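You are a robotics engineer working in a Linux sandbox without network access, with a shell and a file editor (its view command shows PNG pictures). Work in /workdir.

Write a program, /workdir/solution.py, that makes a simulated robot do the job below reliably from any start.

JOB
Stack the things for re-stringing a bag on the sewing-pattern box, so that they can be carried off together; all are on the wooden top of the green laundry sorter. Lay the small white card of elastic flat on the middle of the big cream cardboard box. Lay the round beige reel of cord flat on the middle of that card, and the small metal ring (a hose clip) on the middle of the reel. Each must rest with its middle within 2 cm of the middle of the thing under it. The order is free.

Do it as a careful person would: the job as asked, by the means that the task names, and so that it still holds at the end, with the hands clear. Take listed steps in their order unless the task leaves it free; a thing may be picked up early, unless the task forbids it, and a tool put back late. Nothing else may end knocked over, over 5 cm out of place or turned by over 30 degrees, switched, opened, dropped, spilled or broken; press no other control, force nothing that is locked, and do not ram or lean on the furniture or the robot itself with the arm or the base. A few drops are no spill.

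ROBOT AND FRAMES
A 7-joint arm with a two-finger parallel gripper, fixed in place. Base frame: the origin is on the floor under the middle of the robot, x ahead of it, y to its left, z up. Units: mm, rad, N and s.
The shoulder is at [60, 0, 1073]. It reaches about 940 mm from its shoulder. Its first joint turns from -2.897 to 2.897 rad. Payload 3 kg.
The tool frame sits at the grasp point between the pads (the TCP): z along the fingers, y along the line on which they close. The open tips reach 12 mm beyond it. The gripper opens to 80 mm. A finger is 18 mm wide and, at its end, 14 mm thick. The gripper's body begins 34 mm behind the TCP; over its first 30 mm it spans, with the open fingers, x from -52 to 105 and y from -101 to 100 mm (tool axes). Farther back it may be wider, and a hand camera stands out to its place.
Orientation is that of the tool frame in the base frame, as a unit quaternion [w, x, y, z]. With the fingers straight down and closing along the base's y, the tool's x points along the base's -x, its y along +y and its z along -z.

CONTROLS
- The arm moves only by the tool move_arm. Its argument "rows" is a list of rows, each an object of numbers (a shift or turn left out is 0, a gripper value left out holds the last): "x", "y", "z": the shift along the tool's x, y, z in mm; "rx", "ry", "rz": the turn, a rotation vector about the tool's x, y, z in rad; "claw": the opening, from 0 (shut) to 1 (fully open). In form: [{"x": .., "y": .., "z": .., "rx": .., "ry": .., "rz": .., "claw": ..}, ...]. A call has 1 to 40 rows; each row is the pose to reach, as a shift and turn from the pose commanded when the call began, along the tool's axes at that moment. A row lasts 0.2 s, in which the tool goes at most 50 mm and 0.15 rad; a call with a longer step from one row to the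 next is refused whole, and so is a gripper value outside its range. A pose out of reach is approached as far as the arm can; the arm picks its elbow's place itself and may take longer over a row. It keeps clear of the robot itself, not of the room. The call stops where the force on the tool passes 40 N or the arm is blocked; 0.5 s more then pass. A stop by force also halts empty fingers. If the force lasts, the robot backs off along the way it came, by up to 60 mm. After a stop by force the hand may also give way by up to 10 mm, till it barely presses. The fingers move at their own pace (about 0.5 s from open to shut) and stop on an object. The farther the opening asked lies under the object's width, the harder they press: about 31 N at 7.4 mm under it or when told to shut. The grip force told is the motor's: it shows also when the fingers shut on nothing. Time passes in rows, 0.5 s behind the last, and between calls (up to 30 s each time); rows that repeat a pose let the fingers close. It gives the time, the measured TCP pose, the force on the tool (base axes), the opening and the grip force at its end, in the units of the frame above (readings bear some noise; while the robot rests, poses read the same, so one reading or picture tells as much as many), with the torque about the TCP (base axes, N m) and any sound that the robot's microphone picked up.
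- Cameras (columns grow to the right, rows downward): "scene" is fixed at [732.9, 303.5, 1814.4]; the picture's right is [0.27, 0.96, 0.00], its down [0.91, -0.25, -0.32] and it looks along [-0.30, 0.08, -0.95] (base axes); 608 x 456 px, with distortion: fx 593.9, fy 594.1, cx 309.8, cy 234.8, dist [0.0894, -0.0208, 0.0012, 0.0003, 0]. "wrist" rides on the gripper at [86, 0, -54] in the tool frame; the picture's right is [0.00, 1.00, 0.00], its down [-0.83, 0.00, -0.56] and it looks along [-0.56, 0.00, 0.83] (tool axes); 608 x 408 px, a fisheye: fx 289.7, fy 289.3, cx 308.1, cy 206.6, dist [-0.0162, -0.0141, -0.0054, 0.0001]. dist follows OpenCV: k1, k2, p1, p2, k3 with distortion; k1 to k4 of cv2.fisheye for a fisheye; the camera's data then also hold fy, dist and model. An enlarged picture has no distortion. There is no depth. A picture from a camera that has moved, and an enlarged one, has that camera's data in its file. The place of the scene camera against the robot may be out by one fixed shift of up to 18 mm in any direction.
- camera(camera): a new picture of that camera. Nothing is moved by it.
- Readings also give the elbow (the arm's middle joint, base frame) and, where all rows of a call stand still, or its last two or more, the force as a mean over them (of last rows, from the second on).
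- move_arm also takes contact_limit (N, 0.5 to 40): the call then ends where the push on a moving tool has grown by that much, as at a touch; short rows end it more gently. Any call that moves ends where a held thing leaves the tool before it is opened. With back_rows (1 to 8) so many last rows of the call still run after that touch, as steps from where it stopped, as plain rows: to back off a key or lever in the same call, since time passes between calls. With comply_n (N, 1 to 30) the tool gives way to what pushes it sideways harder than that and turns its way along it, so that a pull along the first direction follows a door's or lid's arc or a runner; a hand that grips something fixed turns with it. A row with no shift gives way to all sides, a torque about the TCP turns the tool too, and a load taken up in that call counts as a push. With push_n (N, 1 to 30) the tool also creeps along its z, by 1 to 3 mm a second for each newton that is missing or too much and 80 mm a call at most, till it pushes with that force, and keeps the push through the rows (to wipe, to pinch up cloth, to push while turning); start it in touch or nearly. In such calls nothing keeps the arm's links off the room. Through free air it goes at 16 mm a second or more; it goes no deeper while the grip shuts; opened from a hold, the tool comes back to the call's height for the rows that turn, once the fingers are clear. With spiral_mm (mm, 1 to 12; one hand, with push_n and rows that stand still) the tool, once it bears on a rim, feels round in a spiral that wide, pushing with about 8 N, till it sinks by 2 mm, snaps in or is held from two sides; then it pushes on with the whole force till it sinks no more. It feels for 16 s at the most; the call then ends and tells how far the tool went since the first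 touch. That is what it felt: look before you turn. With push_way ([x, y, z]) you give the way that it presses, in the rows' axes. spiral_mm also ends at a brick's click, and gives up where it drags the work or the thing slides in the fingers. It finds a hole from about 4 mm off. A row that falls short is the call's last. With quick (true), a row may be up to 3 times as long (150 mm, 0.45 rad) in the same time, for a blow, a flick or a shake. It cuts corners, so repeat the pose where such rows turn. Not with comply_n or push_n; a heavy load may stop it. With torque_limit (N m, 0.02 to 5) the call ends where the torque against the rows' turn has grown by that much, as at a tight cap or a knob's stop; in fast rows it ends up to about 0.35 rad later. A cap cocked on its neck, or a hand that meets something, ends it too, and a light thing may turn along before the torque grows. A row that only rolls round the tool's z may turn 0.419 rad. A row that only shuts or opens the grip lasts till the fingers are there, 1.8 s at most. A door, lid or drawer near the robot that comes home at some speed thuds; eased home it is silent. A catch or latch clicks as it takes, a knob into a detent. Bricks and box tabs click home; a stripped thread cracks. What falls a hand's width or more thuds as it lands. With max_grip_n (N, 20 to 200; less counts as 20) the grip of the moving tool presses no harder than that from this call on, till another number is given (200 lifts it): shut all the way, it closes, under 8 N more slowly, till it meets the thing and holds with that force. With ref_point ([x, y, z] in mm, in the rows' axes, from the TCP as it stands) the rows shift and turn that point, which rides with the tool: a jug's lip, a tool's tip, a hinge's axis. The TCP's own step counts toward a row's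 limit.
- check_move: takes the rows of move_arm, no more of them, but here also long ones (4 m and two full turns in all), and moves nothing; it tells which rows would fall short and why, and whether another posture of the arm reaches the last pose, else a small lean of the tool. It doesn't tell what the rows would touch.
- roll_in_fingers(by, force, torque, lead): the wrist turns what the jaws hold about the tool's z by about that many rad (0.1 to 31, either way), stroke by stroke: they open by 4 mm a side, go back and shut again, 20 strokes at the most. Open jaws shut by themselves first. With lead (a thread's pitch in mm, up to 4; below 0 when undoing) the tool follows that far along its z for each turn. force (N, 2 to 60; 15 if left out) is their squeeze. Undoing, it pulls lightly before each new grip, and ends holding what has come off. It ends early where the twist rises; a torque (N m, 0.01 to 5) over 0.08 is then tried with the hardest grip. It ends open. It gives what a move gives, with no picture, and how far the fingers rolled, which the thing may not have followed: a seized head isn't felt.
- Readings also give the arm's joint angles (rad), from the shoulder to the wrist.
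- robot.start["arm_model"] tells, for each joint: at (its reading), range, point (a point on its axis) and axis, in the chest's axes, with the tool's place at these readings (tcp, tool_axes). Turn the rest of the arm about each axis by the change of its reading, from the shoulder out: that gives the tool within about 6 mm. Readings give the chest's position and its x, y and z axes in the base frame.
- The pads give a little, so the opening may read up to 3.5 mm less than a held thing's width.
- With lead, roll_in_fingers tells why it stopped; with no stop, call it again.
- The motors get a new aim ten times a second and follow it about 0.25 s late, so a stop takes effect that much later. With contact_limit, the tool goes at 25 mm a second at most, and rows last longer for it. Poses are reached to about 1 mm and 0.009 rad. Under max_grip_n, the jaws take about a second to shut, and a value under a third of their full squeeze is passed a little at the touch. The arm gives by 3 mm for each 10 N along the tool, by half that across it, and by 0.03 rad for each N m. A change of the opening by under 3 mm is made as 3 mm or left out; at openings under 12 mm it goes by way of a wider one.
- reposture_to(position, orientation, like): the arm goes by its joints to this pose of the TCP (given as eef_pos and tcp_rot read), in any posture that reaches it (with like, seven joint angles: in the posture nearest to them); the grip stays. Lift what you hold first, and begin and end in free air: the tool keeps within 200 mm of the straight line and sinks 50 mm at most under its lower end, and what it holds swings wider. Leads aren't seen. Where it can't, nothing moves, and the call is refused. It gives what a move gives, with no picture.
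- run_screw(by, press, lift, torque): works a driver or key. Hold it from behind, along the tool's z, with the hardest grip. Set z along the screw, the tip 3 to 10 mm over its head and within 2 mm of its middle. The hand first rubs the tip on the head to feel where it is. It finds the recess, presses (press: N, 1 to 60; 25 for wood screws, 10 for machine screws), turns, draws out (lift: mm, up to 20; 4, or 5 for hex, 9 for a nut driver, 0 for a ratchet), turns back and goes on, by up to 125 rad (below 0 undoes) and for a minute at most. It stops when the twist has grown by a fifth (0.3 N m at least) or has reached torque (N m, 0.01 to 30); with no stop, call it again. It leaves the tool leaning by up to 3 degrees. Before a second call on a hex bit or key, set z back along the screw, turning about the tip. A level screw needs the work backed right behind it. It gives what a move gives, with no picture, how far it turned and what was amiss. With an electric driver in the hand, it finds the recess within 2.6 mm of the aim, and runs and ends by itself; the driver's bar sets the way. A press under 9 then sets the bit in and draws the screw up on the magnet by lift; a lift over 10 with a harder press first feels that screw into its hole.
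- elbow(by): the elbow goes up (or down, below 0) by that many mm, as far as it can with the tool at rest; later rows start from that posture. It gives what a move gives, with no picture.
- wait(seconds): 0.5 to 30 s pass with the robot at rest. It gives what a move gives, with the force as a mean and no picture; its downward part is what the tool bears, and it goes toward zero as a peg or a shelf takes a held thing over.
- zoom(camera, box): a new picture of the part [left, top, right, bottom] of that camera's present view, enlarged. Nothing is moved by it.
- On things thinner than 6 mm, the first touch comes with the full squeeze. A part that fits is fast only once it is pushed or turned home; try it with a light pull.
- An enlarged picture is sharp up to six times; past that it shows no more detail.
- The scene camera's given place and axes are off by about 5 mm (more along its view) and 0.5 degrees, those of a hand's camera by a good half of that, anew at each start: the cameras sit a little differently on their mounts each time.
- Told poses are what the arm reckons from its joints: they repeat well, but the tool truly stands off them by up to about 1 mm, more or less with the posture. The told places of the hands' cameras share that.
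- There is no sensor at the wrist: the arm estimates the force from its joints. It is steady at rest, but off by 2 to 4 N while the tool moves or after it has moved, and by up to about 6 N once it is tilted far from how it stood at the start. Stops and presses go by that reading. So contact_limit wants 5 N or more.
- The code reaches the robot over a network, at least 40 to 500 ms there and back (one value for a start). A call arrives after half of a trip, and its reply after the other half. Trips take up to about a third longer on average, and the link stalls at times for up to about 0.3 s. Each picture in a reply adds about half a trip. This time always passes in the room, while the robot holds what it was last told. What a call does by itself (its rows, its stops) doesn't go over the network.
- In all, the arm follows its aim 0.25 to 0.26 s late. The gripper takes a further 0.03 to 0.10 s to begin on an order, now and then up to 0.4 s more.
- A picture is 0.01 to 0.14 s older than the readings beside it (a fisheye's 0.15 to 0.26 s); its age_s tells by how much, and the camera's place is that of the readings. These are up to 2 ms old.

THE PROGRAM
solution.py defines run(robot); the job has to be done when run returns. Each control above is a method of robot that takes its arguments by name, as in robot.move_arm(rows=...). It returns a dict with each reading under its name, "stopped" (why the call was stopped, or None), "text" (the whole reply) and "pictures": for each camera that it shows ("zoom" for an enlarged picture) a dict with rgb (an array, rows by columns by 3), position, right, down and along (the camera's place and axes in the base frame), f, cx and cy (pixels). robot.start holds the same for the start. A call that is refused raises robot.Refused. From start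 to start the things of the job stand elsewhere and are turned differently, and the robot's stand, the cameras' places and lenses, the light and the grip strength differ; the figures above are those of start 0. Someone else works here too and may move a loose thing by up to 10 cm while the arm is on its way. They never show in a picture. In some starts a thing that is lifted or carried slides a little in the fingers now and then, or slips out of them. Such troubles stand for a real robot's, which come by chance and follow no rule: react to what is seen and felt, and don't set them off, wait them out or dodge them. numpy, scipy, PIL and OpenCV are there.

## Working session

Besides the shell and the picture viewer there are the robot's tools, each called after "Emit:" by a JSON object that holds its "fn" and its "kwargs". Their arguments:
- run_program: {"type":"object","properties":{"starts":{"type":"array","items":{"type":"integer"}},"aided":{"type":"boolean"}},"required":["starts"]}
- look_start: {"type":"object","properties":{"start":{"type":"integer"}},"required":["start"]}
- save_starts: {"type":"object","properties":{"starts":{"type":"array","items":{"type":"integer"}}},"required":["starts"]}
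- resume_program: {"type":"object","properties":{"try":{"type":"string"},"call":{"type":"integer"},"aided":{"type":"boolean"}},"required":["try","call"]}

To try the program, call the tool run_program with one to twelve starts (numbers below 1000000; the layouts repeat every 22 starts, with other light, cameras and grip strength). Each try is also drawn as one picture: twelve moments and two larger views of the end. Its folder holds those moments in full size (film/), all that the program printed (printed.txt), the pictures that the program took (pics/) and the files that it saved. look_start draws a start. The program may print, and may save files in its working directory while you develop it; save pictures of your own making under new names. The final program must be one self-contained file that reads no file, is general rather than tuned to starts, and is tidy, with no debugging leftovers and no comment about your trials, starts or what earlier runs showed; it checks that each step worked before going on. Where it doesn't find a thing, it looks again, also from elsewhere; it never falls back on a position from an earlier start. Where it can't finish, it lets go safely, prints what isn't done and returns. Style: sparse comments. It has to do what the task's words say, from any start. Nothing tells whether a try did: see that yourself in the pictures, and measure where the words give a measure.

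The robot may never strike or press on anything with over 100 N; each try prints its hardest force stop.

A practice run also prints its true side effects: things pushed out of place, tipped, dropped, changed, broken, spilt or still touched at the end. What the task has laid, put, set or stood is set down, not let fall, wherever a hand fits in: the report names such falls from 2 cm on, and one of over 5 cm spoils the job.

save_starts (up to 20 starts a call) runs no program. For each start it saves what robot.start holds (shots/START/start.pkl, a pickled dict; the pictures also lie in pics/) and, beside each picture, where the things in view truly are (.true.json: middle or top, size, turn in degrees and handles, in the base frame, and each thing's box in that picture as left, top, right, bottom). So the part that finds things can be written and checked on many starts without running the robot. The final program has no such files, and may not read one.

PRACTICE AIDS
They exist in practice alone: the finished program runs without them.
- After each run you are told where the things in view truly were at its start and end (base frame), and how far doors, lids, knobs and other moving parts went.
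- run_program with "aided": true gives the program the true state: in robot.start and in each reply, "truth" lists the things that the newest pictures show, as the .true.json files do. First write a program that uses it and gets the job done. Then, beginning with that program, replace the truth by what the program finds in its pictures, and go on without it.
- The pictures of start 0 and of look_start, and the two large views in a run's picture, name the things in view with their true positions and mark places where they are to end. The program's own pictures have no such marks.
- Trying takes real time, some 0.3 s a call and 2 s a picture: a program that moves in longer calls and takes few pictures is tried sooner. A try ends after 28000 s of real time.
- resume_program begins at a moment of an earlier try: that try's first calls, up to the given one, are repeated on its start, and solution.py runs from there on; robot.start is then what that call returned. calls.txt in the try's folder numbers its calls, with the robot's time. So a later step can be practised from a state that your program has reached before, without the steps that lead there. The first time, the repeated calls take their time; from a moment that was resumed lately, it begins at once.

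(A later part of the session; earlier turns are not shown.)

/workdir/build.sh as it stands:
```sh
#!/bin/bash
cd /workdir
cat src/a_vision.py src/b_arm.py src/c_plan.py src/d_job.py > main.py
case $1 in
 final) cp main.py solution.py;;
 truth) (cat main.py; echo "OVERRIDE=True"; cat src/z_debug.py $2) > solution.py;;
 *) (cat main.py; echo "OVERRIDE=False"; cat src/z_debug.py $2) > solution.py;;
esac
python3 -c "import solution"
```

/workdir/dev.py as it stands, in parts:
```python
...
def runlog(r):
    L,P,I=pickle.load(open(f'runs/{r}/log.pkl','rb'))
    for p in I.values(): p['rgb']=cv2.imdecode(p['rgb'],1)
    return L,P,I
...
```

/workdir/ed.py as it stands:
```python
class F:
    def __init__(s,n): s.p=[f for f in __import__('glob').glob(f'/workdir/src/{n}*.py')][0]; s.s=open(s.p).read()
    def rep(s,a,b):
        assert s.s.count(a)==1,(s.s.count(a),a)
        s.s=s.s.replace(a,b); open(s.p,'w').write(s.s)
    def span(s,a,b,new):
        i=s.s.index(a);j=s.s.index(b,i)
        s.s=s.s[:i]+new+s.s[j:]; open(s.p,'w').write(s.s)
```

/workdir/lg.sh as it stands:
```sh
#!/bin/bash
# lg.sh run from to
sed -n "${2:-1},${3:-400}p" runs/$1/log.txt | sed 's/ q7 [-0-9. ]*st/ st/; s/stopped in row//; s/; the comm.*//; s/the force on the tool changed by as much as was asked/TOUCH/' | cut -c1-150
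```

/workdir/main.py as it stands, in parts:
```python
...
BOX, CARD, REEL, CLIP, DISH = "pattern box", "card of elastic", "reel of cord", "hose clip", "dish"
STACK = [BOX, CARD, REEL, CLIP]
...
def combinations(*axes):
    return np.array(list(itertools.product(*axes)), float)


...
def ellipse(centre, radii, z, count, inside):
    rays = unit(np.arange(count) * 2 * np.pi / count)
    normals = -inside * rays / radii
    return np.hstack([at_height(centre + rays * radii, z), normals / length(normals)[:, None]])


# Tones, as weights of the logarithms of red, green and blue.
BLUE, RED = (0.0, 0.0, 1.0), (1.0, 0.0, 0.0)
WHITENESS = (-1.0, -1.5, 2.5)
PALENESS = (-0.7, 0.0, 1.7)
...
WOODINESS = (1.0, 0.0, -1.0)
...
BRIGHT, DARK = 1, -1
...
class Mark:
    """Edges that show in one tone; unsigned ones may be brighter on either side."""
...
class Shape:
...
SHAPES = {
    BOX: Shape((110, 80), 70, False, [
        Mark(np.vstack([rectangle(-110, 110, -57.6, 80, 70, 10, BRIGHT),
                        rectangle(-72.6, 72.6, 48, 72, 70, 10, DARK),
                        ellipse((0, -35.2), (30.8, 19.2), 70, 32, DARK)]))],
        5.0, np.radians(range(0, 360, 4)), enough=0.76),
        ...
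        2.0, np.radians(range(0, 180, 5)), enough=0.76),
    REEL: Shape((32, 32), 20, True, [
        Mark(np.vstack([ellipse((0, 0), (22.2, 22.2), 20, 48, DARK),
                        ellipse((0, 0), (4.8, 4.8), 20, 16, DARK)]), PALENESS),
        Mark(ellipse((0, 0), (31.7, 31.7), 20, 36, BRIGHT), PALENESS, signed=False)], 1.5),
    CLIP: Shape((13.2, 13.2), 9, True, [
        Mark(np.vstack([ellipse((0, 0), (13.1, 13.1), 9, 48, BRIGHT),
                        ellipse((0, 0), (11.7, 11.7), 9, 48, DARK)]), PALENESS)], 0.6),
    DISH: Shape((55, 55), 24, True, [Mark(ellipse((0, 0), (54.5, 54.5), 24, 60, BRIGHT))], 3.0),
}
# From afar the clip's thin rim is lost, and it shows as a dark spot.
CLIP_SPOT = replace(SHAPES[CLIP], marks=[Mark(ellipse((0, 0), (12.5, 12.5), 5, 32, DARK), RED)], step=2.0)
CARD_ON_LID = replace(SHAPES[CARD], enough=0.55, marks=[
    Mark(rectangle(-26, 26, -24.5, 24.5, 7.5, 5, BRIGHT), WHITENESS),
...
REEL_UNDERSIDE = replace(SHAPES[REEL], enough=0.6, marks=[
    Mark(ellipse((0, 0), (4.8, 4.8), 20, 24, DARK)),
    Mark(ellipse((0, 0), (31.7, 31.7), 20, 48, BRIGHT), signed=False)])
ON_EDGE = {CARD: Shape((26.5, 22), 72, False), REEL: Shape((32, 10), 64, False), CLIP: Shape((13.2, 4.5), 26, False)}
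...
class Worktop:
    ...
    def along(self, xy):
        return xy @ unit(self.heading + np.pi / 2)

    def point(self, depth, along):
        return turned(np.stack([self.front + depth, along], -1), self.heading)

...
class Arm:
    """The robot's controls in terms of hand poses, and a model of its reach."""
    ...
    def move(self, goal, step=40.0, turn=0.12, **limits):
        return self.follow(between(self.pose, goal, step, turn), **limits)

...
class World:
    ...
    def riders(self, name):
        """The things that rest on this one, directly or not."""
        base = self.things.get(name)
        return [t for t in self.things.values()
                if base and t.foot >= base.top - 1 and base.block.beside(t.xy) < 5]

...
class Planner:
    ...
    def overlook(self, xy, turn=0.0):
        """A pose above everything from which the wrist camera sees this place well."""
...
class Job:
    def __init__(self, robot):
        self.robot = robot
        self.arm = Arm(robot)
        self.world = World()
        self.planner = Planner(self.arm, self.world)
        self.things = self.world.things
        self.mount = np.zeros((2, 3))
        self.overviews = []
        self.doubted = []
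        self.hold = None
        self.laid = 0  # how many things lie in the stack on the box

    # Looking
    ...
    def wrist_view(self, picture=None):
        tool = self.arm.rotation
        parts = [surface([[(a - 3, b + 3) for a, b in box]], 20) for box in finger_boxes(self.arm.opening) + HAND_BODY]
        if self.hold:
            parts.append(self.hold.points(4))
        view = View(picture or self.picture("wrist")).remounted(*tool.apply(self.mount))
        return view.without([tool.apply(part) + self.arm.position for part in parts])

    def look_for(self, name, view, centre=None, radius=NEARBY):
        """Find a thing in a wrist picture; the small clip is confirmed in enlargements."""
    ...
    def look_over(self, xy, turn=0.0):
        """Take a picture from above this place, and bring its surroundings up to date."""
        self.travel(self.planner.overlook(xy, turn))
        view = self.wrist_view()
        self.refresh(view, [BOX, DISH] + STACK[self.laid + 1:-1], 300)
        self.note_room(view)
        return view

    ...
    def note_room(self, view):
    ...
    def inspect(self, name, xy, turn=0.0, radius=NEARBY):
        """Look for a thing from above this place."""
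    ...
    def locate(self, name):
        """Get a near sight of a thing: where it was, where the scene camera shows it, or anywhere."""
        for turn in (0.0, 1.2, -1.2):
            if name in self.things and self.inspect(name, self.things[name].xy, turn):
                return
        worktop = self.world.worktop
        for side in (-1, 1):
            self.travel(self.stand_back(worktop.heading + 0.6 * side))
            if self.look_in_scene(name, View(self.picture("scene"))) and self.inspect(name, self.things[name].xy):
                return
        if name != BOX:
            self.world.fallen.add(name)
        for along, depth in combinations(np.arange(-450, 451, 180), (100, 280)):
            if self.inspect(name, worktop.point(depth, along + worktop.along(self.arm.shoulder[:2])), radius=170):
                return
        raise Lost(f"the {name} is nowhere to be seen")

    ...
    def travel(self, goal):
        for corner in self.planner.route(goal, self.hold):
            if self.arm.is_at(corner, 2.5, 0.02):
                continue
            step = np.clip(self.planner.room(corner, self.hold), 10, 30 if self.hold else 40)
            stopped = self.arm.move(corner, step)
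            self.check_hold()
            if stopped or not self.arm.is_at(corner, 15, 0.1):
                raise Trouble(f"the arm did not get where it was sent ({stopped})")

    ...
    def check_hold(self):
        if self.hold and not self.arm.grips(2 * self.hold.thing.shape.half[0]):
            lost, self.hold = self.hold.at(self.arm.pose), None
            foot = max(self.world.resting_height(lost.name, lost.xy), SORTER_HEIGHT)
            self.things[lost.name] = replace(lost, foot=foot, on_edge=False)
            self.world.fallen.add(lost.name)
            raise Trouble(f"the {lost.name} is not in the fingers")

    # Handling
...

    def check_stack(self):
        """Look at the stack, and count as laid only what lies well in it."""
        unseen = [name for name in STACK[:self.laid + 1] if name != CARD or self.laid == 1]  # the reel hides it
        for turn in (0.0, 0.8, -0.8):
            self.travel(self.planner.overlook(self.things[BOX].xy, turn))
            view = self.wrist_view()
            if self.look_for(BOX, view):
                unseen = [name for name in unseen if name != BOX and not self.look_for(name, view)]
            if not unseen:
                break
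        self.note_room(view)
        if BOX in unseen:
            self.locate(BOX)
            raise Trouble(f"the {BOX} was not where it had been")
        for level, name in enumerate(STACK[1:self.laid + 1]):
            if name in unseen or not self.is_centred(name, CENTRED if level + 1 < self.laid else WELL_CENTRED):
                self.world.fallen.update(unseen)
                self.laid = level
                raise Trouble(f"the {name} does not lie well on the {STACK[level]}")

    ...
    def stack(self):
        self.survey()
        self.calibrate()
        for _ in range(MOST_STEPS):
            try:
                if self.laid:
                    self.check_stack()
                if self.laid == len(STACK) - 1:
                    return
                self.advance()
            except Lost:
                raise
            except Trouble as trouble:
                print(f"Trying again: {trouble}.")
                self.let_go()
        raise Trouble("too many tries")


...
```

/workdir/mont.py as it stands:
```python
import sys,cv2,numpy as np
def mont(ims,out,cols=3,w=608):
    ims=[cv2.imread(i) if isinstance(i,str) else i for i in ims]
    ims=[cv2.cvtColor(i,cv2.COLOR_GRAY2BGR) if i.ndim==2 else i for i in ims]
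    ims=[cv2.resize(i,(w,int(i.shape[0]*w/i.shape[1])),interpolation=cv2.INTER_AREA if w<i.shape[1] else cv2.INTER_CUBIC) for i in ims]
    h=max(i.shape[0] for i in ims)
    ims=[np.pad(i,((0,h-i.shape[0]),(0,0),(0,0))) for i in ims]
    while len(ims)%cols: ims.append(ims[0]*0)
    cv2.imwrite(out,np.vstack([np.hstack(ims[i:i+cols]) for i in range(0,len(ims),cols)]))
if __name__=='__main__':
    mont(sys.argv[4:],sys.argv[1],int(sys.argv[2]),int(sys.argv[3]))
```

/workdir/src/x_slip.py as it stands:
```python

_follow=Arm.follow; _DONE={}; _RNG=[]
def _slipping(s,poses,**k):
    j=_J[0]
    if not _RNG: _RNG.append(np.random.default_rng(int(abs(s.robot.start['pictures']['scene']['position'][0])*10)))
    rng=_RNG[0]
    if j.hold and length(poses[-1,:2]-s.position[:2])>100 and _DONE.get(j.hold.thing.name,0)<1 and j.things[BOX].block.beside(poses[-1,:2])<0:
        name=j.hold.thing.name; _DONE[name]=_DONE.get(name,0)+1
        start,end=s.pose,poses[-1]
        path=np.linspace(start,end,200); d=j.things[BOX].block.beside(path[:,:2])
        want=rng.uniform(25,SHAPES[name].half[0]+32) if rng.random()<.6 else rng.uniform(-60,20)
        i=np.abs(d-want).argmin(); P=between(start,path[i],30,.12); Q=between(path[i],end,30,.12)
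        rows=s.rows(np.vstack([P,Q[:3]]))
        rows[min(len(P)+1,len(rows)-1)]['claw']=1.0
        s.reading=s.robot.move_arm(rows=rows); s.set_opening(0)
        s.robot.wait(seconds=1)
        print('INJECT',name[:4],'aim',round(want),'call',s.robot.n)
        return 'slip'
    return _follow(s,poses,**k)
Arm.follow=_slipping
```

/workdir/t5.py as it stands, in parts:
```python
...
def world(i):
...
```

```bash
cd /workdir && grep -n "truth moved" runs/011_start25/log.txt | cut -c1-130; n=$(grep -n "truth moved pattern" runs/011_start25/log.txt | head -1 | cut -d: -f1); ./lg.sh 011_start25 $((n-14)) $((n+8)); ls runs/011_start25; grep -l "moved.*tern box" runs/*/log.txt
```

```text
calls.txt
film
film.png
log.pkl
log.txt
pics
printed.txt
solution.py
runs/005_start7/log.txt
runs/009_start6/log.txtsed: invalid option -- '1'
Usage: sed [OPTION]... {script-only-if-no-other-script} [input-file]...

  -n, --quiet, --silent
                 suppress automatic printing of pattern space
      --debug
                 annotate program execution
  -e script, --expression=script
                 add the script to the commands to be executed
  -f script-file, --file=script-file
                 add the contents of script-file to the commands to be executed
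  --follow-symlinks
                 follow symlinks when processing in place
  -i[SUFFIX], --in-place[=SUFFIX]
                 edit files in place (makes backup if SUFFIX supplied)
  -l N, --line-length=N
                 specify the desired line-wrap length for the 'l' command
  --posix
                 disable all GNU extensions.
  -E, -r, --regexp-extended
                 use extended regular expressions in the script
                 (for portability use POSIX -E).
  -s, --separate
                 consider files as separate rather than as a single,
                 continuous long stream.
      --sandbox
                 operate in sandbox mode (disable e/r/w commands).
  -u, --unbuffered
                 load minimal amounts of data from the input files and flush
                 the output buffers more often
  -z, --null-data
                 separate lines by NUL characters
      --help     display this help and exit
      --version  output version information and exit

If no -e, --expression, -f, or --file option is given, then the first
non-option argument is taken as the sed script to interpret.  All
remaining arguments are names of input files; if no input files are
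specified, then the standard input is read.

GNU sed home page: <https://www.gnu.org/software/sed/>.
General help using GNU software: <https://www.gnu.org/gethelp/>.
```

```bash
cd /workdir && grep -n "moved" runs/005_start7/log.txt runs/009_start6/log.txt runs/011_start25/log.txt | cut -c1-150; grep -n "patt" runs/011_start25/log.txt | cut -c1-110 | head -40; python3 - <<'E'
from dev import *
L,P,I=runlog('011_start25');last=None
for p in P:
    t=p['truth'].get('pattern box')
    if t and t['centre']!=last: print(p['file'],t['centre'],t['yaw'],p['reading']['eef_pos'],p['hold'] and p['hold']['name']);last=t['centre']
E
```

```text
runs/005_start7/log.txt:57:   truth moved pattern box [516.0, 631.0, 903.0] [546.0, 587.0, 903.0] 144.0 0
runs/005_start7/log.txt:59:   truth moved pattern box [546.0, 587.0, 903.0] [554.0, 575.0, 903.0] 144.0 0
runs/009_start6/log.txt:23:   truth moved large hose clip [617.0, 194.0, 872.0] [641.0, 171.0, 872.0] 39.0 0
runs/009_start6/log.txt:26:hose 0 80 (0, -35) dz -2.8 [-1.7, -0.7, 6.5] [-2.2, 3.2, 10.9] moved [ -0.7 -33.2] 0.0 0
runs/009_start6/log.txt:35:   truth moved large hose clip [641.0, 170.0, 872.0] [629.0, 180.0, 872.0] 39.0 0
runs/009_start6/log.txt:38:hose 0.45 80 (0, 35) dz -3.4 [-1.5, -2.0, 5.7] [-0.2, -0.6, 1.0] moved [-0.7 14.8] 0.0 0
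runs/009_start6/log.txt:47:   truth moved large hose clip [629.0, 180.0, 872.0] [650.0, 200.0, 872.0] 40.0 0
runs/009_start6/log.txt:50:hose 0.45 80 (30, 0) dz -3.0 [-0.1, -0.6, 5.9] [-1.3, -3.9, 9.3] moved [29.  -0.7] 1.0 0
runs/009_start6/log.txt:59:   truth moved large hose clip [651.0, 201.0, 872.0] [631.0, 180.0, 872.0] 40.0 1
runs/009_start6/log.txt:62:hose 0.2 0 (-30, 0) dz -2.9 [1.2, 0.8, 6.0] [0.8, 1.6, 11.2] moved [-29.   -0.7] 0.0 0
runs/009_start6/log.txt:70:   truth moved cord reel [331.0, 426.0, 878.0] [385.0, 399.0, 878.0] 132.0 0
runs/009_start6/log.txt:76:reel 0 0 (35, 0) dz -7.8 [-0.6, -0.9, 1.8] [-0.5, -0.5, 1.5] moved [ 19.1 -57.3] 2.0 0
runs/009_start6/log.txt:87:   truth moved cord reel [385.0, 398.0, 878.0] [364.0, 421.0, 878.0] 131.0 0
runs/009_start6/log.txt:90:reel 0.5 80 (0, 35) dz -3.0 [2.1, -2.2, 7.0] [3.6, -6.2, 11.4] moved [ 0.7 31.8] -1.0 0
runs/009_start6/log.txt:104:card 0.3 80 (-35, 0) dz 9.7 [0.1, -2.3, 6.1] [0.2, -0.1, 1.1] moved [0. 0.] 0.0 0
runs/009_start6/log.txt:114:   truth moved elastic card [722.0, 356.0, 873.0] [703.0, 337.0, 873.0] 44.0 0
runs/009_start6/log.txt:117:card 0 0 (-35, 0) dz -3.1 [-0.9, -1.4, 6.3] [2.6, 3.2, 10.0] moved [-28.3  -0. ] -1.0 0
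runs/009_start6/log.txt:129:   truth moved pattern box [491.0, 491.0, 903.0] [511.0, 511.0, 903.0] 133.0 0
runs/009_start6/log.txt:132:patt 0 0 (30, 0) dz -2.7 [-1.4, -0.9, 6.8] [-4.0, -1.7, 10.3] moved [28.3  0. ] -2.0 0
7:   see 003_wrist patt [508.2 638.3] foot 868 score 0.21 ERR [ 0.2 -0.7] dz 0 dyaw 0
9:   see 005_wrist patt NOT FOUND
31:   see 022_wrist patt [448.1 690.6] foot 868 score 0.21 ERR [-2.9 -2.4] dz 0 dyaw 0
38:   see 025_wrist patt NOT FOUND
50:   see 037_wrist patt [449.7 690.9] foot 868 score 0.12 ERR [-1.3 -2.1] dz 0 dyaw 0
57:   see 039_wrist patt NOT FOUND
65:   see 042_wrist patt NOT FOUND
93:   see 071_wrist patt [449.2 691.2] foot 868 score 0.22 ERR [-1.8 -1.8] dz 0 dyaw 1
102:   see 075_wrist patt [449.4 691.1] foot 868 score 0.22 ERR [-1.6 -1.9] dz 0 dyaw 0
111:   see 079_wrist patt [449.5 690.6] foot 868 score 0.22 ERR [-1.5 -2.4] dz 0 dyaw 0
001_zoom [508.0, 639.0, 903.0] 96.0 [267.4, 465.9, 1153.6] None
020_wrist [451.0, 693.0, 903.0] 96.0 [538.6, 483.4, 1073.1] None
```

```bash
cd /workdir && ./lg.sh 011_start25 10 34 | sed 's/ F \[.*\] op/ op/'; echo; ./lg.sh 005_start7 44 75 | sed 's/ F \[.*\] op/ op/'; cat runs/005_start7/printed.txt | tail -3
```

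```text
   see 005_wrist card [576.5 303. ] foot 868 score 0.19 ERR [0.5 2. ] dz 0 dyaw 0
   see 005_wrist reel [333.3 492.7] foot 868 score 0.38 ERR [-0.7 -1.3] dz 0 dyaw 0
   see 005_wrist dish [272.2 740.7] foot 868 score 0.34 ERR [-2.8 -2.3] dz 0 dyaw 0
   top 45.4 532 cartons [877.4 307.9][ 47. 137.]
 6 t16.1 mv9 [ 576.7  301.4 1072.7   30.4   -0.3] op 80.0 0.2 st 552.0  
   see 007_wrist card [574.2 300.5] foot 868 score 0.21 ERR [-1.8 -0.5] dz 0 dyaw 1
   top 45.6 532 cartons [949.9 153.8][ 25.7 119. ] [887.9 321.4][127.7  44.9] dist 106 true 161 stickout 26
   see 007_wrist card [574.2 300.5] foot 868 score 0.21 ERR [-1.8 -0.5] dz 0 dyaw 1
 8 t18.0 mv3 [ 576.6  301.4 1072.6   30.4   -0.2] op 75.0 0.1 st 551.0  
 9 t21.7 mv13 [575.9 300.6 958.  -45.    9.9] op 75.0 0.0 st 510.0  
   see 010_wrist card [572.5 301.8] foot 868 score 0.21 ERR [-3.5  0.8] dz 0 dyaw 0
 11 t25.9 mv13 [575.8 300.9 899.  -44.8   9.8] op 75.0 0.0 st 503.0  
   see 012_wrist card [572.7 301.4] foot 868 score 0.18 ERR [-3.3  0.4] dz 0 dyaw 0
 13 t28.4 mv7 [575.8 301.6 882.4 -45.4  10.2] op 75.0 0.1 st 503.0  
 14 t30.2 mv3 [575.9 301.6 882.4 -45.4  10.2] op 52.4 18.6 st 504.0  
 15 t31.6 mv4 [575.7 301.5 907.5 -45.4  10.2] op 52.4 18.7 st 504.0  
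 16 t33.1 mv4 [575.2 300.9 987.7 -45.3  10.1] op 52.3 18.0 st 515.0  
 17 t36.3 mv13 [507.2 638.6 987.1   5.9  10.3] op 80.0 0.1 st 677.0  
 19 t40.9 mv7 [ 538.6  483.4 1073.1   44.9    0.1] op 80.0 0.1 st 627.0  
card pic 20 aim 48 -> [512.0, 479.0, 873.0] tilt 180 beside 50.0 depth 168.0
 21 t42.1 mv2 [ 512.   478.5 1072.8   46.5   -0. ] op 80.0 0.1 st 607.0  
   see 022_wrist patt [448.1 690.6] foot 868 score 0.21 ERR [-2.9 -2.4] dz 0 dyaw 0
   see 022_wrist card [511.4 477.1] foot 868 score 0.21 ERR [-0.6 -1.9] dz 0 dyaw 0
   see 022_wrist reel [332.2 490.8] foot 868 score 0.39 ERR [-1.8 -3.2] dz 0 dyaw 0
   top 45.6 532 cartons [966.7 237.8][ 99.2 185.3] dist 310 true 331 stickout -2

TROUBLE the hand does not fit round the card of elastic
 22 t46.3 mv4 [ 398.   504.3 1102.5   56.3   -0.4] op 77.0 0.1 st 572.0  
 23 t47.6 mv3 [ 398.3  505.  1102.6   56.3   -0.4] op 80.0 0.1 st 573.0  
 24 t49.6 mv6 [ 345.6  694.2 1073.9   67.7    0.1] op 80.0 0.1 st 694.0  
   see 025_wrist patt [510.3 631.4] foot 868 score 0.74 ERR [-5.7  0.4] dz 0 dyaw 0
   see 025_wrist card [398.9 504.4] foot 868 score 0.83 ERR [ 0.9 -0.6] dz 0 dyaw 0
   see 025_wrist dish [209.9 807.3] foot 868 score 0.96 ERR [ 3.9 -4.7] dz 0 dyaw 0
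   see 025_wrist reel [370.1 745.9] foot 868 score 0.92 ERR [ 1.1 -4.1] dz 0 dyaw 0
   top 44.6 524 cartons [850.5 335.4][ 75.9 166.8] dist 459 true 524 stickout 70
 26 t52.8 mv3 [ 345.7  694.1 1073.9   67.7    0.1] op 80.0 0.0 st 694.0  
 27 t54.3 mv3 [ 310.4  659.  1073.9   67.7    0.2] op 80.0 0.0 st 650.0  
 28 t58.3 mv17 [ 309.6  659.4 1073.9  172.8  -29.9] op 80.0 0.0 st 629.0  
 29 t59.8 mv3 [ 334.2  715.2 1074.6  172.7  -30.1] op 80.0 0.1 st 685.0  
   truth moved pattern box [516.0, 631.0, 903.0] [546.0, 587.0, 903.0] 144.0 0
 30 t61.5 mv5 [368.7 749.3 948.9 172.7 -30.1] op 80.0 0.1 st 705.0  
   truth moved pattern box [546.0, 587.0, 903.0] [554.0, 575.0, 903.0] 144.0 0
   see 031_wrist reel [370.9 752.5] foot 868 score 0.90 ERR [1.9 2.5] dz 0 dyaw 0
 32 t63.6 mv4 [369.2 750.5 914.2 172.7 -30.1] op 80.0 0.1 st 705.0  
 33 t66.0 mv9 [368.9 749.5 885.1 172.7 -30.1] op 80.0 0.1 st 704.0  
 34 t68.2 mv3 [368.9 749.5 885.1 172.7 -30.1] op 63.2 16.5 st 704.0  
 35 t69.8 mv5 [369.  749.8 909.5 172.7 -30.1] op 63.2 16.8 st 704.0  
 36 t72.6 mv8 [257.4 640.6 930.4 172.7 -29.9] op 63.2 16.7 st 581.0  
 37 t75.1 mv9 [396.1 500.9 929.8 202.6 -30.2] op 63.2 16.3 st 458.0  
 38 t76.1 mv2 [397.5 505.2 930.2 202.6 -30.2] op 63.2 17.2 st 462.0  
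   held true-model [1.  1.4] -0.1 tilt 1
   see 039_wrist patt [554.8 573.7] foot 868 score 0.70 ERR [ 0.8 -1.3] dz 0 dyaw -1
   see 039_wrist card [470.6 567.5] foot 938 score 0.76 ERR [72.6 62.5] dz 70 dyaw 9
 40 t79.0 mv4 [398.3 504.7 909.6 202.6 -30. ] op 63.2 16.7 st 464.0  
 41 t82.0 mv12 [398.5 504.3 895.  202.7 -30.2] op 63.2 16.9 st 465.0  
 42 t83.5 mv3 [397.9 504.3 893.5 202.7 -30.2] op 80.0 0.0 st 465.0  
 43 t85.1 mv5 [398.2 503.6 938.5 202.7 -30.2] op 80.0 0.0 st 460.0  
 44 t90.4 mv23 [ 398.8  505.6 1073.5   56.3   -0.1] op 80.0 0.1 st 560.0  
TROUBLE the hand does not fit round the hose clip
TROUBLE the hand does not fit round the hose clip
TROUBLE the hand does not fit round the hose clip
```

```bash
cd /workdir && cat > solution.py <<'E'
def run(robot):
    o=robot.wait(seconds=1)
    o=robot.camera(camera='scene')
    print([(t['name'],t['centre']) for t in o.get('truth',[]) if 'pattern' in t['name']])
    raise SystemError('probe only')
E
```

```text
(no output)
```

Emit:
{"fn": "resume_program", "kwargs": {"try": "005_start7", "call": 31, "aided": true}}

```text
start 7: the program crashed; ended at 64 s after 2 calls; force stops 0; side effects: none; picture: runs/015_start7/film.png
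truly, at the start (base frame, mm): elastic card middle [398.0, 505.0, 873.0], turned 45.0 degrees; pattern box middle [516.0, 631.0, 903.0], turned 145.0 degrees; cord reel middle [369.0, 750.0, 878.0], turned 169.0 degrees; large hose clip middle [681.0, 498.0, 872.0], turned -108.0 degrees; colour catcher box middle [765.0, 327.0, 948.0], turned -45.0 degrees; colour catcher box middle [859.0, 239.0, 948.0], turned -42.0 degrees
truly, at the end (base frame, mm): elastic card middle [398.0, 505.0, 873.0], turned 45.0 degrees; pattern box middle [554.0, 575.0, 903.0], turned 144.0 degrees; cord reel middle [369.0, 750.0, 878.0], turned 169.0 degrees; large hose clip middle [681.0, 498.0, 872.0], turned -108.0 degrees; sorter left drawer middle [248.0, 706.0, 751.0], slid to 0.0 (shut 0.0, open 257.0); sorter middle drawer middle [513.0, 442.0, 751.0], slid to 0.0 (shut 0.0, open 257.0)
truly, parts that move: sorter middle drawer slides from 0 (shut) to 257 (open) mm: 0 at the start, 0 to 0 on the way, 0 at the end; sorter left drawer slides from 0 (shut) to 257 (open) mm: 0 at the start, 0 to 0 on the way, 0 at the end
[('pattern box', [554.0, 575.0, 903.0])]
Traceback (most recent call last):
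  File "solution.py", line 5, in run
    raise SystemError('probe only')
SystemError: probe only
```

Emit:
{"fn": "resume_program", "kwargs": {"try": "011_start25", "call": 20, "aided": true}}

```text
start 25: the program crashed; ended at 43 s after 2 calls; force stops 0; side effects: pattern box was pushed out of place; elastic card was dropped, not set down; elastic card was let fall 8 cm into its place; picture: runs/016_start25/film.png
truly, at the start (base frame, mm): elastic card middle [576.0, 301.0, 873.0], turned 45.0 degrees; pattern box middle [508.0, 639.0, 903.0], turned 96.0 degrees; cord reel middle [334.0, 494.0, 878.0], turned -133.0 degrees; large hose clip middle [762.0, 486.0, 872.0], turned 82.0 degrees; coin middle [258.0, 727.0, 877.0], turned 75.0 degrees; coin middle [297.0, 737.0, 877.0], turned 155.0 degrees; door key middle [275.0, 743.0, 880.0], turned 105.0 degrees; trinket dish middle [275.0, 743.0, 880.0], turned 75.0 degrees; coin middle [264.0, 763.0, 879.0], turned 114.0 degrees; sorter left drawer middle [319.0, 636.0, 751.0], slid to 0.0 (shut 0.0, open 257.0)
truly, at the end (base frame, mm): elastic card middle [512.0, 479.0, 873.0], turned -97.0 degrees; pattern box middle [451.0, 693.0, 903.0], turned 96.0 degrees; cord reel middle [334.0, 494.0, 878.0], turned -133.0 degrees; large hose clip middle [762.0, 486.0, 872.0], turned 82.0 degrees; colour catcher box middle [836.0, 257.0, 948.0], turned -45.0 degrees; coin middle [297.0, 737.0, 877.0], turned 155.0 degrees; colour catcher box middle [877.0, 296.0, 948.0], turned -43.0 degrees; door key middle [275.0, 743.0, 880.0], turned 105.0 degrees; trinket dish middle [275.0, 743.0, 880.0], turned 75.0 degrees; coin middle [258.0, 727.0, 877.0], turned 75.0 degrees; coin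 middle [264.0, 763.0, 879.0], turned 114.0 degrees
truly, parts that move: sorter left drawer slides from 0 (shut) to 257 (open) mm: 0 at the start, 0 to 0 on the way, 0 at the end; sorter middle drawer slides from 0 (shut) to 257 (open) mm: 0 at the start, 0 to 0 on the way, 0 at the end; sorter right drawer slides from 0 (shut) to 257 (open) mm: 0 at the start, 0 to 0 on the way, 0 at the end
[('pattern box', [451.0, 693.0, 903.0])]
Traceback (most recent call last):
  File "solution.py", line 5, in run
    raise SystemError('probe only')
SystemError: probe only
```

View /workdir/runs/016_start25/film.png

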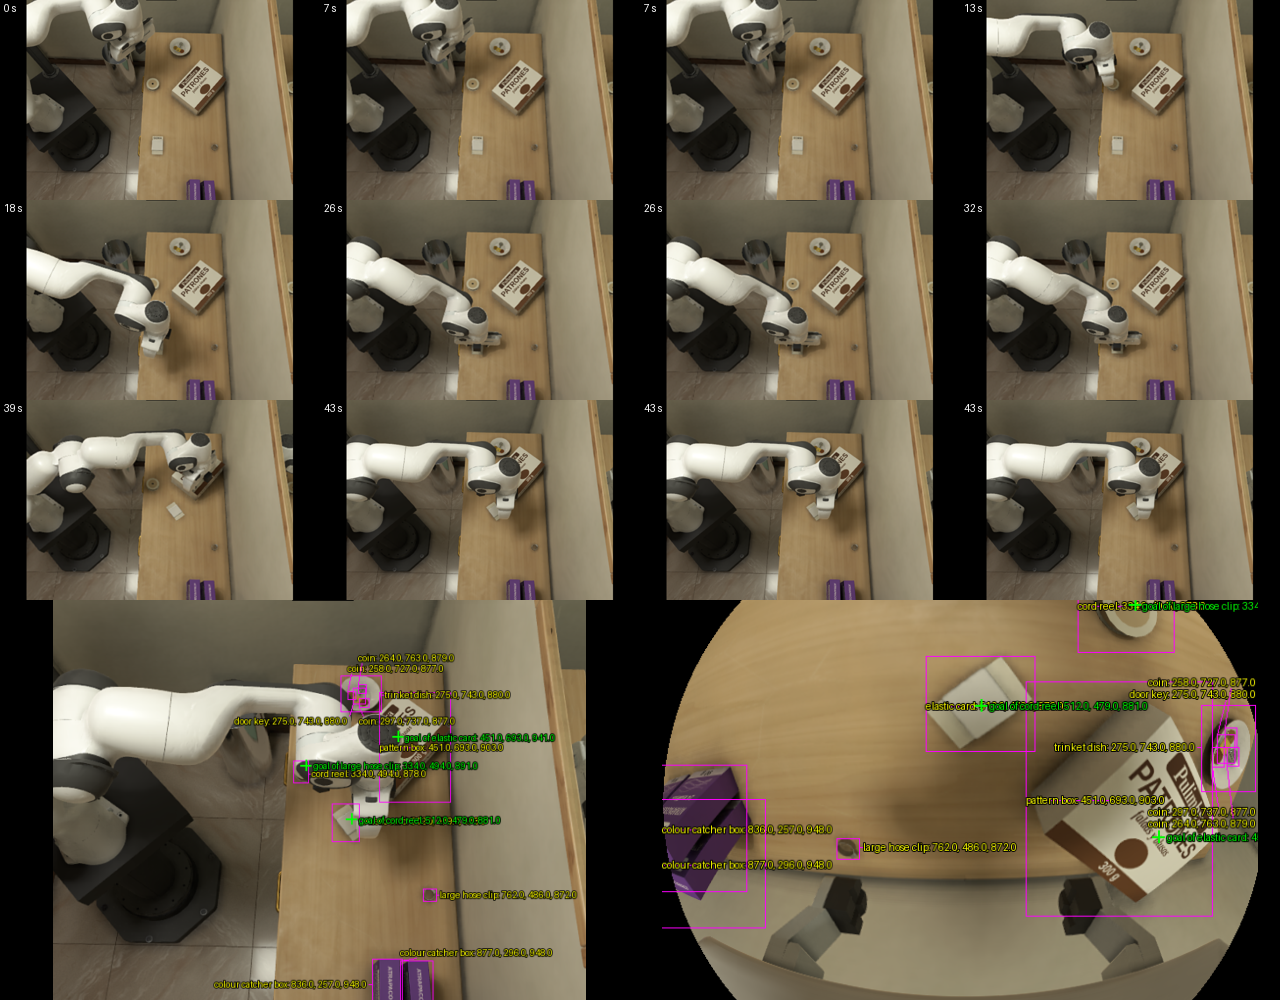

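```bash
cd /workdir && (cat main.py; cat <<'E'
def run(robot):
    o=robot.camera(camera='wrist')
    a=Arm.__new__(Arm); a.robot=robot; a.reading=robot.start; a.shoulder=np.array([60.,0,1073]); a.roll_range=np.array([-2.6,2.6])
    a.move(np.array([507.2,638.6,987.1,np.radians(5.9),np.radians(10.3)]),30)
    for k in range(3):
        o=robot.camera(camera='wrist')
        print(o.get('time'),[(t['name'],t['centre']) for t in o.get('truth',[]) if 'pattern' in t['name']])
        robot.wait(seconds=1)
    raise SystemError('probe only')
E
) > solution.py
```

```text
(no output)
```

Emit:
{"fn": "resume_program", "kwargs": {"try": "011_start25", "call": 16, "aided": true}}

```text
start 25: the program crashed; ended at 42 s after 8 calls; force stops 0; side effects: elastic card is still touched; picture: runs/017_start25/film.png
truly, at the start (base frame, mm): elastic card middle [576.0, 301.0, 873.0], turned 45.0 degrees; pattern box middle [508.0, 639.0, 903.0], turned 96.0 degrees; cord reel middle [334.0, 494.0, 878.0], turned -133.0 degrees; large hose clip middle [762.0, 486.0, 872.0], turned 82.0 degrees; coin middle [258.0, 727.0, 877.0], turned 75.0 degrees; coin middle [297.0, 737.0, 877.0], turned 155.0 degrees; door key middle [275.0, 743.0, 880.0], turned 105.0 degrees; trinket dish middle [275.0, 743.0, 880.0], turned 75.0 degrees; coin middle [264.0, 763.0, 879.0], turned 114.0 degrees; sorter left drawer middle [319.0, 636.0, 751.0], slid to 0.0 (shut 0.0, open 257.0)
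truly, at the end (base frame, mm): elastic card middle [506.0, 639.0, 974.0], turned 96.0 degrees; pattern box middle [508.0, 639.0, 903.0], turned 96.0 degrees; cord reel middle [334.0, 494.0, 878.0], turned -133.0 degrees; large hose clip middle [762.0, 486.0, 872.0], turned 82.0 degrees
truly, parts that move: sorter left drawer slides from 0 (shut) to 257 (open) mm: 0 at the start, 0 to 0 on the way, 0 at the end; sorter middle drawer slides from 0 (shut) to 257 (open) mm: 0 at the start, 0 to 0 on the way, 0 at the end; sorter right drawer slides from 0 (shut) to 257 (open) mm: 0 at the start, 0 to 0 on the way, 0 at the end
None [('pattern box', [508.0, 639.0, 903.0])]
None [('pattern box', [508.0, 639.0, 903.0])]
None [('pattern box', [508.0, 639.0, 903.0])]
Traceback (most recent call last):
  File "solution.py", line 1432, in run
    raise SystemError('probe only')
SystemError: probe only
```

```bash
cd /workdir && python3 - <<'E'
from ed import F
f=F('a_')
f.span("# From afar the clip's thin rim","CARD_ON_LID = ",'''# From afar the clip is a blurred grey ring, darker than what it lies on.
CLIP_SPOT = replace(SHAPES[CLIP], step=2.0, marks=[
    Mark(np.vstack([circle(15, 7, 32, DARK), circle(9.8, 7, 32, BRIGHT)]), WOODINESS),
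    Mark(circle(14.5, 5, 32, DARK), RED)])
''')
f.rep('''

# Tones, as''','''

def circle(radius, z, count, inside):
    return ellipse((0, 0), (radius, radius), z, count, inside)


# Tones, as''')
f.span("    REEL: Shape((32, 32), 20, True, [","}\n# From afar",'''    REEL: Shape((32, 32), 20, True, [
        Mark(np.vstack([circle(22.2, 20, 48, DARK), circle(4.8, 20, 16, DARK)]), PALENESS),
        Mark(circle(31.7, 20, 36, BRIGHT), PALENESS, signed=False)], 1.5),
    CLIP: Shape((13.2, 13.2), 9, True, [
        Mark(np.vstack([circle(13.1, 9, 48, BRIGHT), circle(11.7, 9, 48, DARK)]), PALENESS)], 0.6),
    DISH: Shape((55, 55), 24, True, [Mark(circle(54.5, 24, 60, BRIGHT))], 3.0),
''')
f.rep('''    Mark(ellipse((0, 0), (4.8, 4.8), 20, 24, DARK)),
    Mark(ellipse((0, 0), (31.7, 31.7), 20, 48, BRIGHT), signed=False)])''','''    Mark(circle(4.8, 20, 24, DARK)), Mark(circle(31.7, 20, 48, BRIGHT), signed=False)])''')
f=F('d_')
f.rep("10, 30 if self.hold else 40)","10, 20 if self.hold else 40)")
f.rep('''        self.hold = None
        self.laid = 0''','''        self.hold = None
        self.slipped = None
        self.laid = 0''')
f.rep('''            self.world.fallen.add(lost.name)
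''','''            self.world.fallen.add(lost.name)
            self.slipped = lost.name
''')
f.span("    def check_stack(self):","        self.note_room(view)\n        if BOX in unseen",'''    def check_stack(self):
        """Look at the stack, and count as laid only what lies well in it."""
        unseen = [BOX] + [name for name in STACK[1:self.laid + 1] if not self.world.riders(name)]
        for turn in (0.0, 0.8, -0.8):
            self.travel(self.planner.overlook(self.things[BOX].xy, turn))
            view = self.wrist_view()
            if self.look_for(BOX, view):
                if STACK[self.laid] == CLIP:
                    self.look_for(REEL, view, radius=30)
                unseen = [name for name in unseen if name != BOX and not self.look_for(name, view)]
            if not unseen:
                break
''')
f.rep('''            try:
                if self.laid:
                    self.check_stack()
''','''            try:
                if self.slipped:
                    self.locate(self.slipped)
                    self.slipped = None
                if self.laid:
                    self.check_stack()
''')
f.rep('''        for along, depth in combinations(np.arange(-450, 451, 180), (100, 280)):
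            if self.inspect(name, worktop.point(depth, along + worktop.along(self.arm.shoulder[:2])), radius=170):
                return
''','''        for along, depth in combinations((0, 180, 360, -180, -360, -500, 500), (100, 280)):
            if self.inspect(name, worktop.point(depth, along + worktop.along(self.arm.shoulder[:2])), radius=170):
                return
''')
E
./build.sh dev src/x_slip.py
```

```text
(no output)
```

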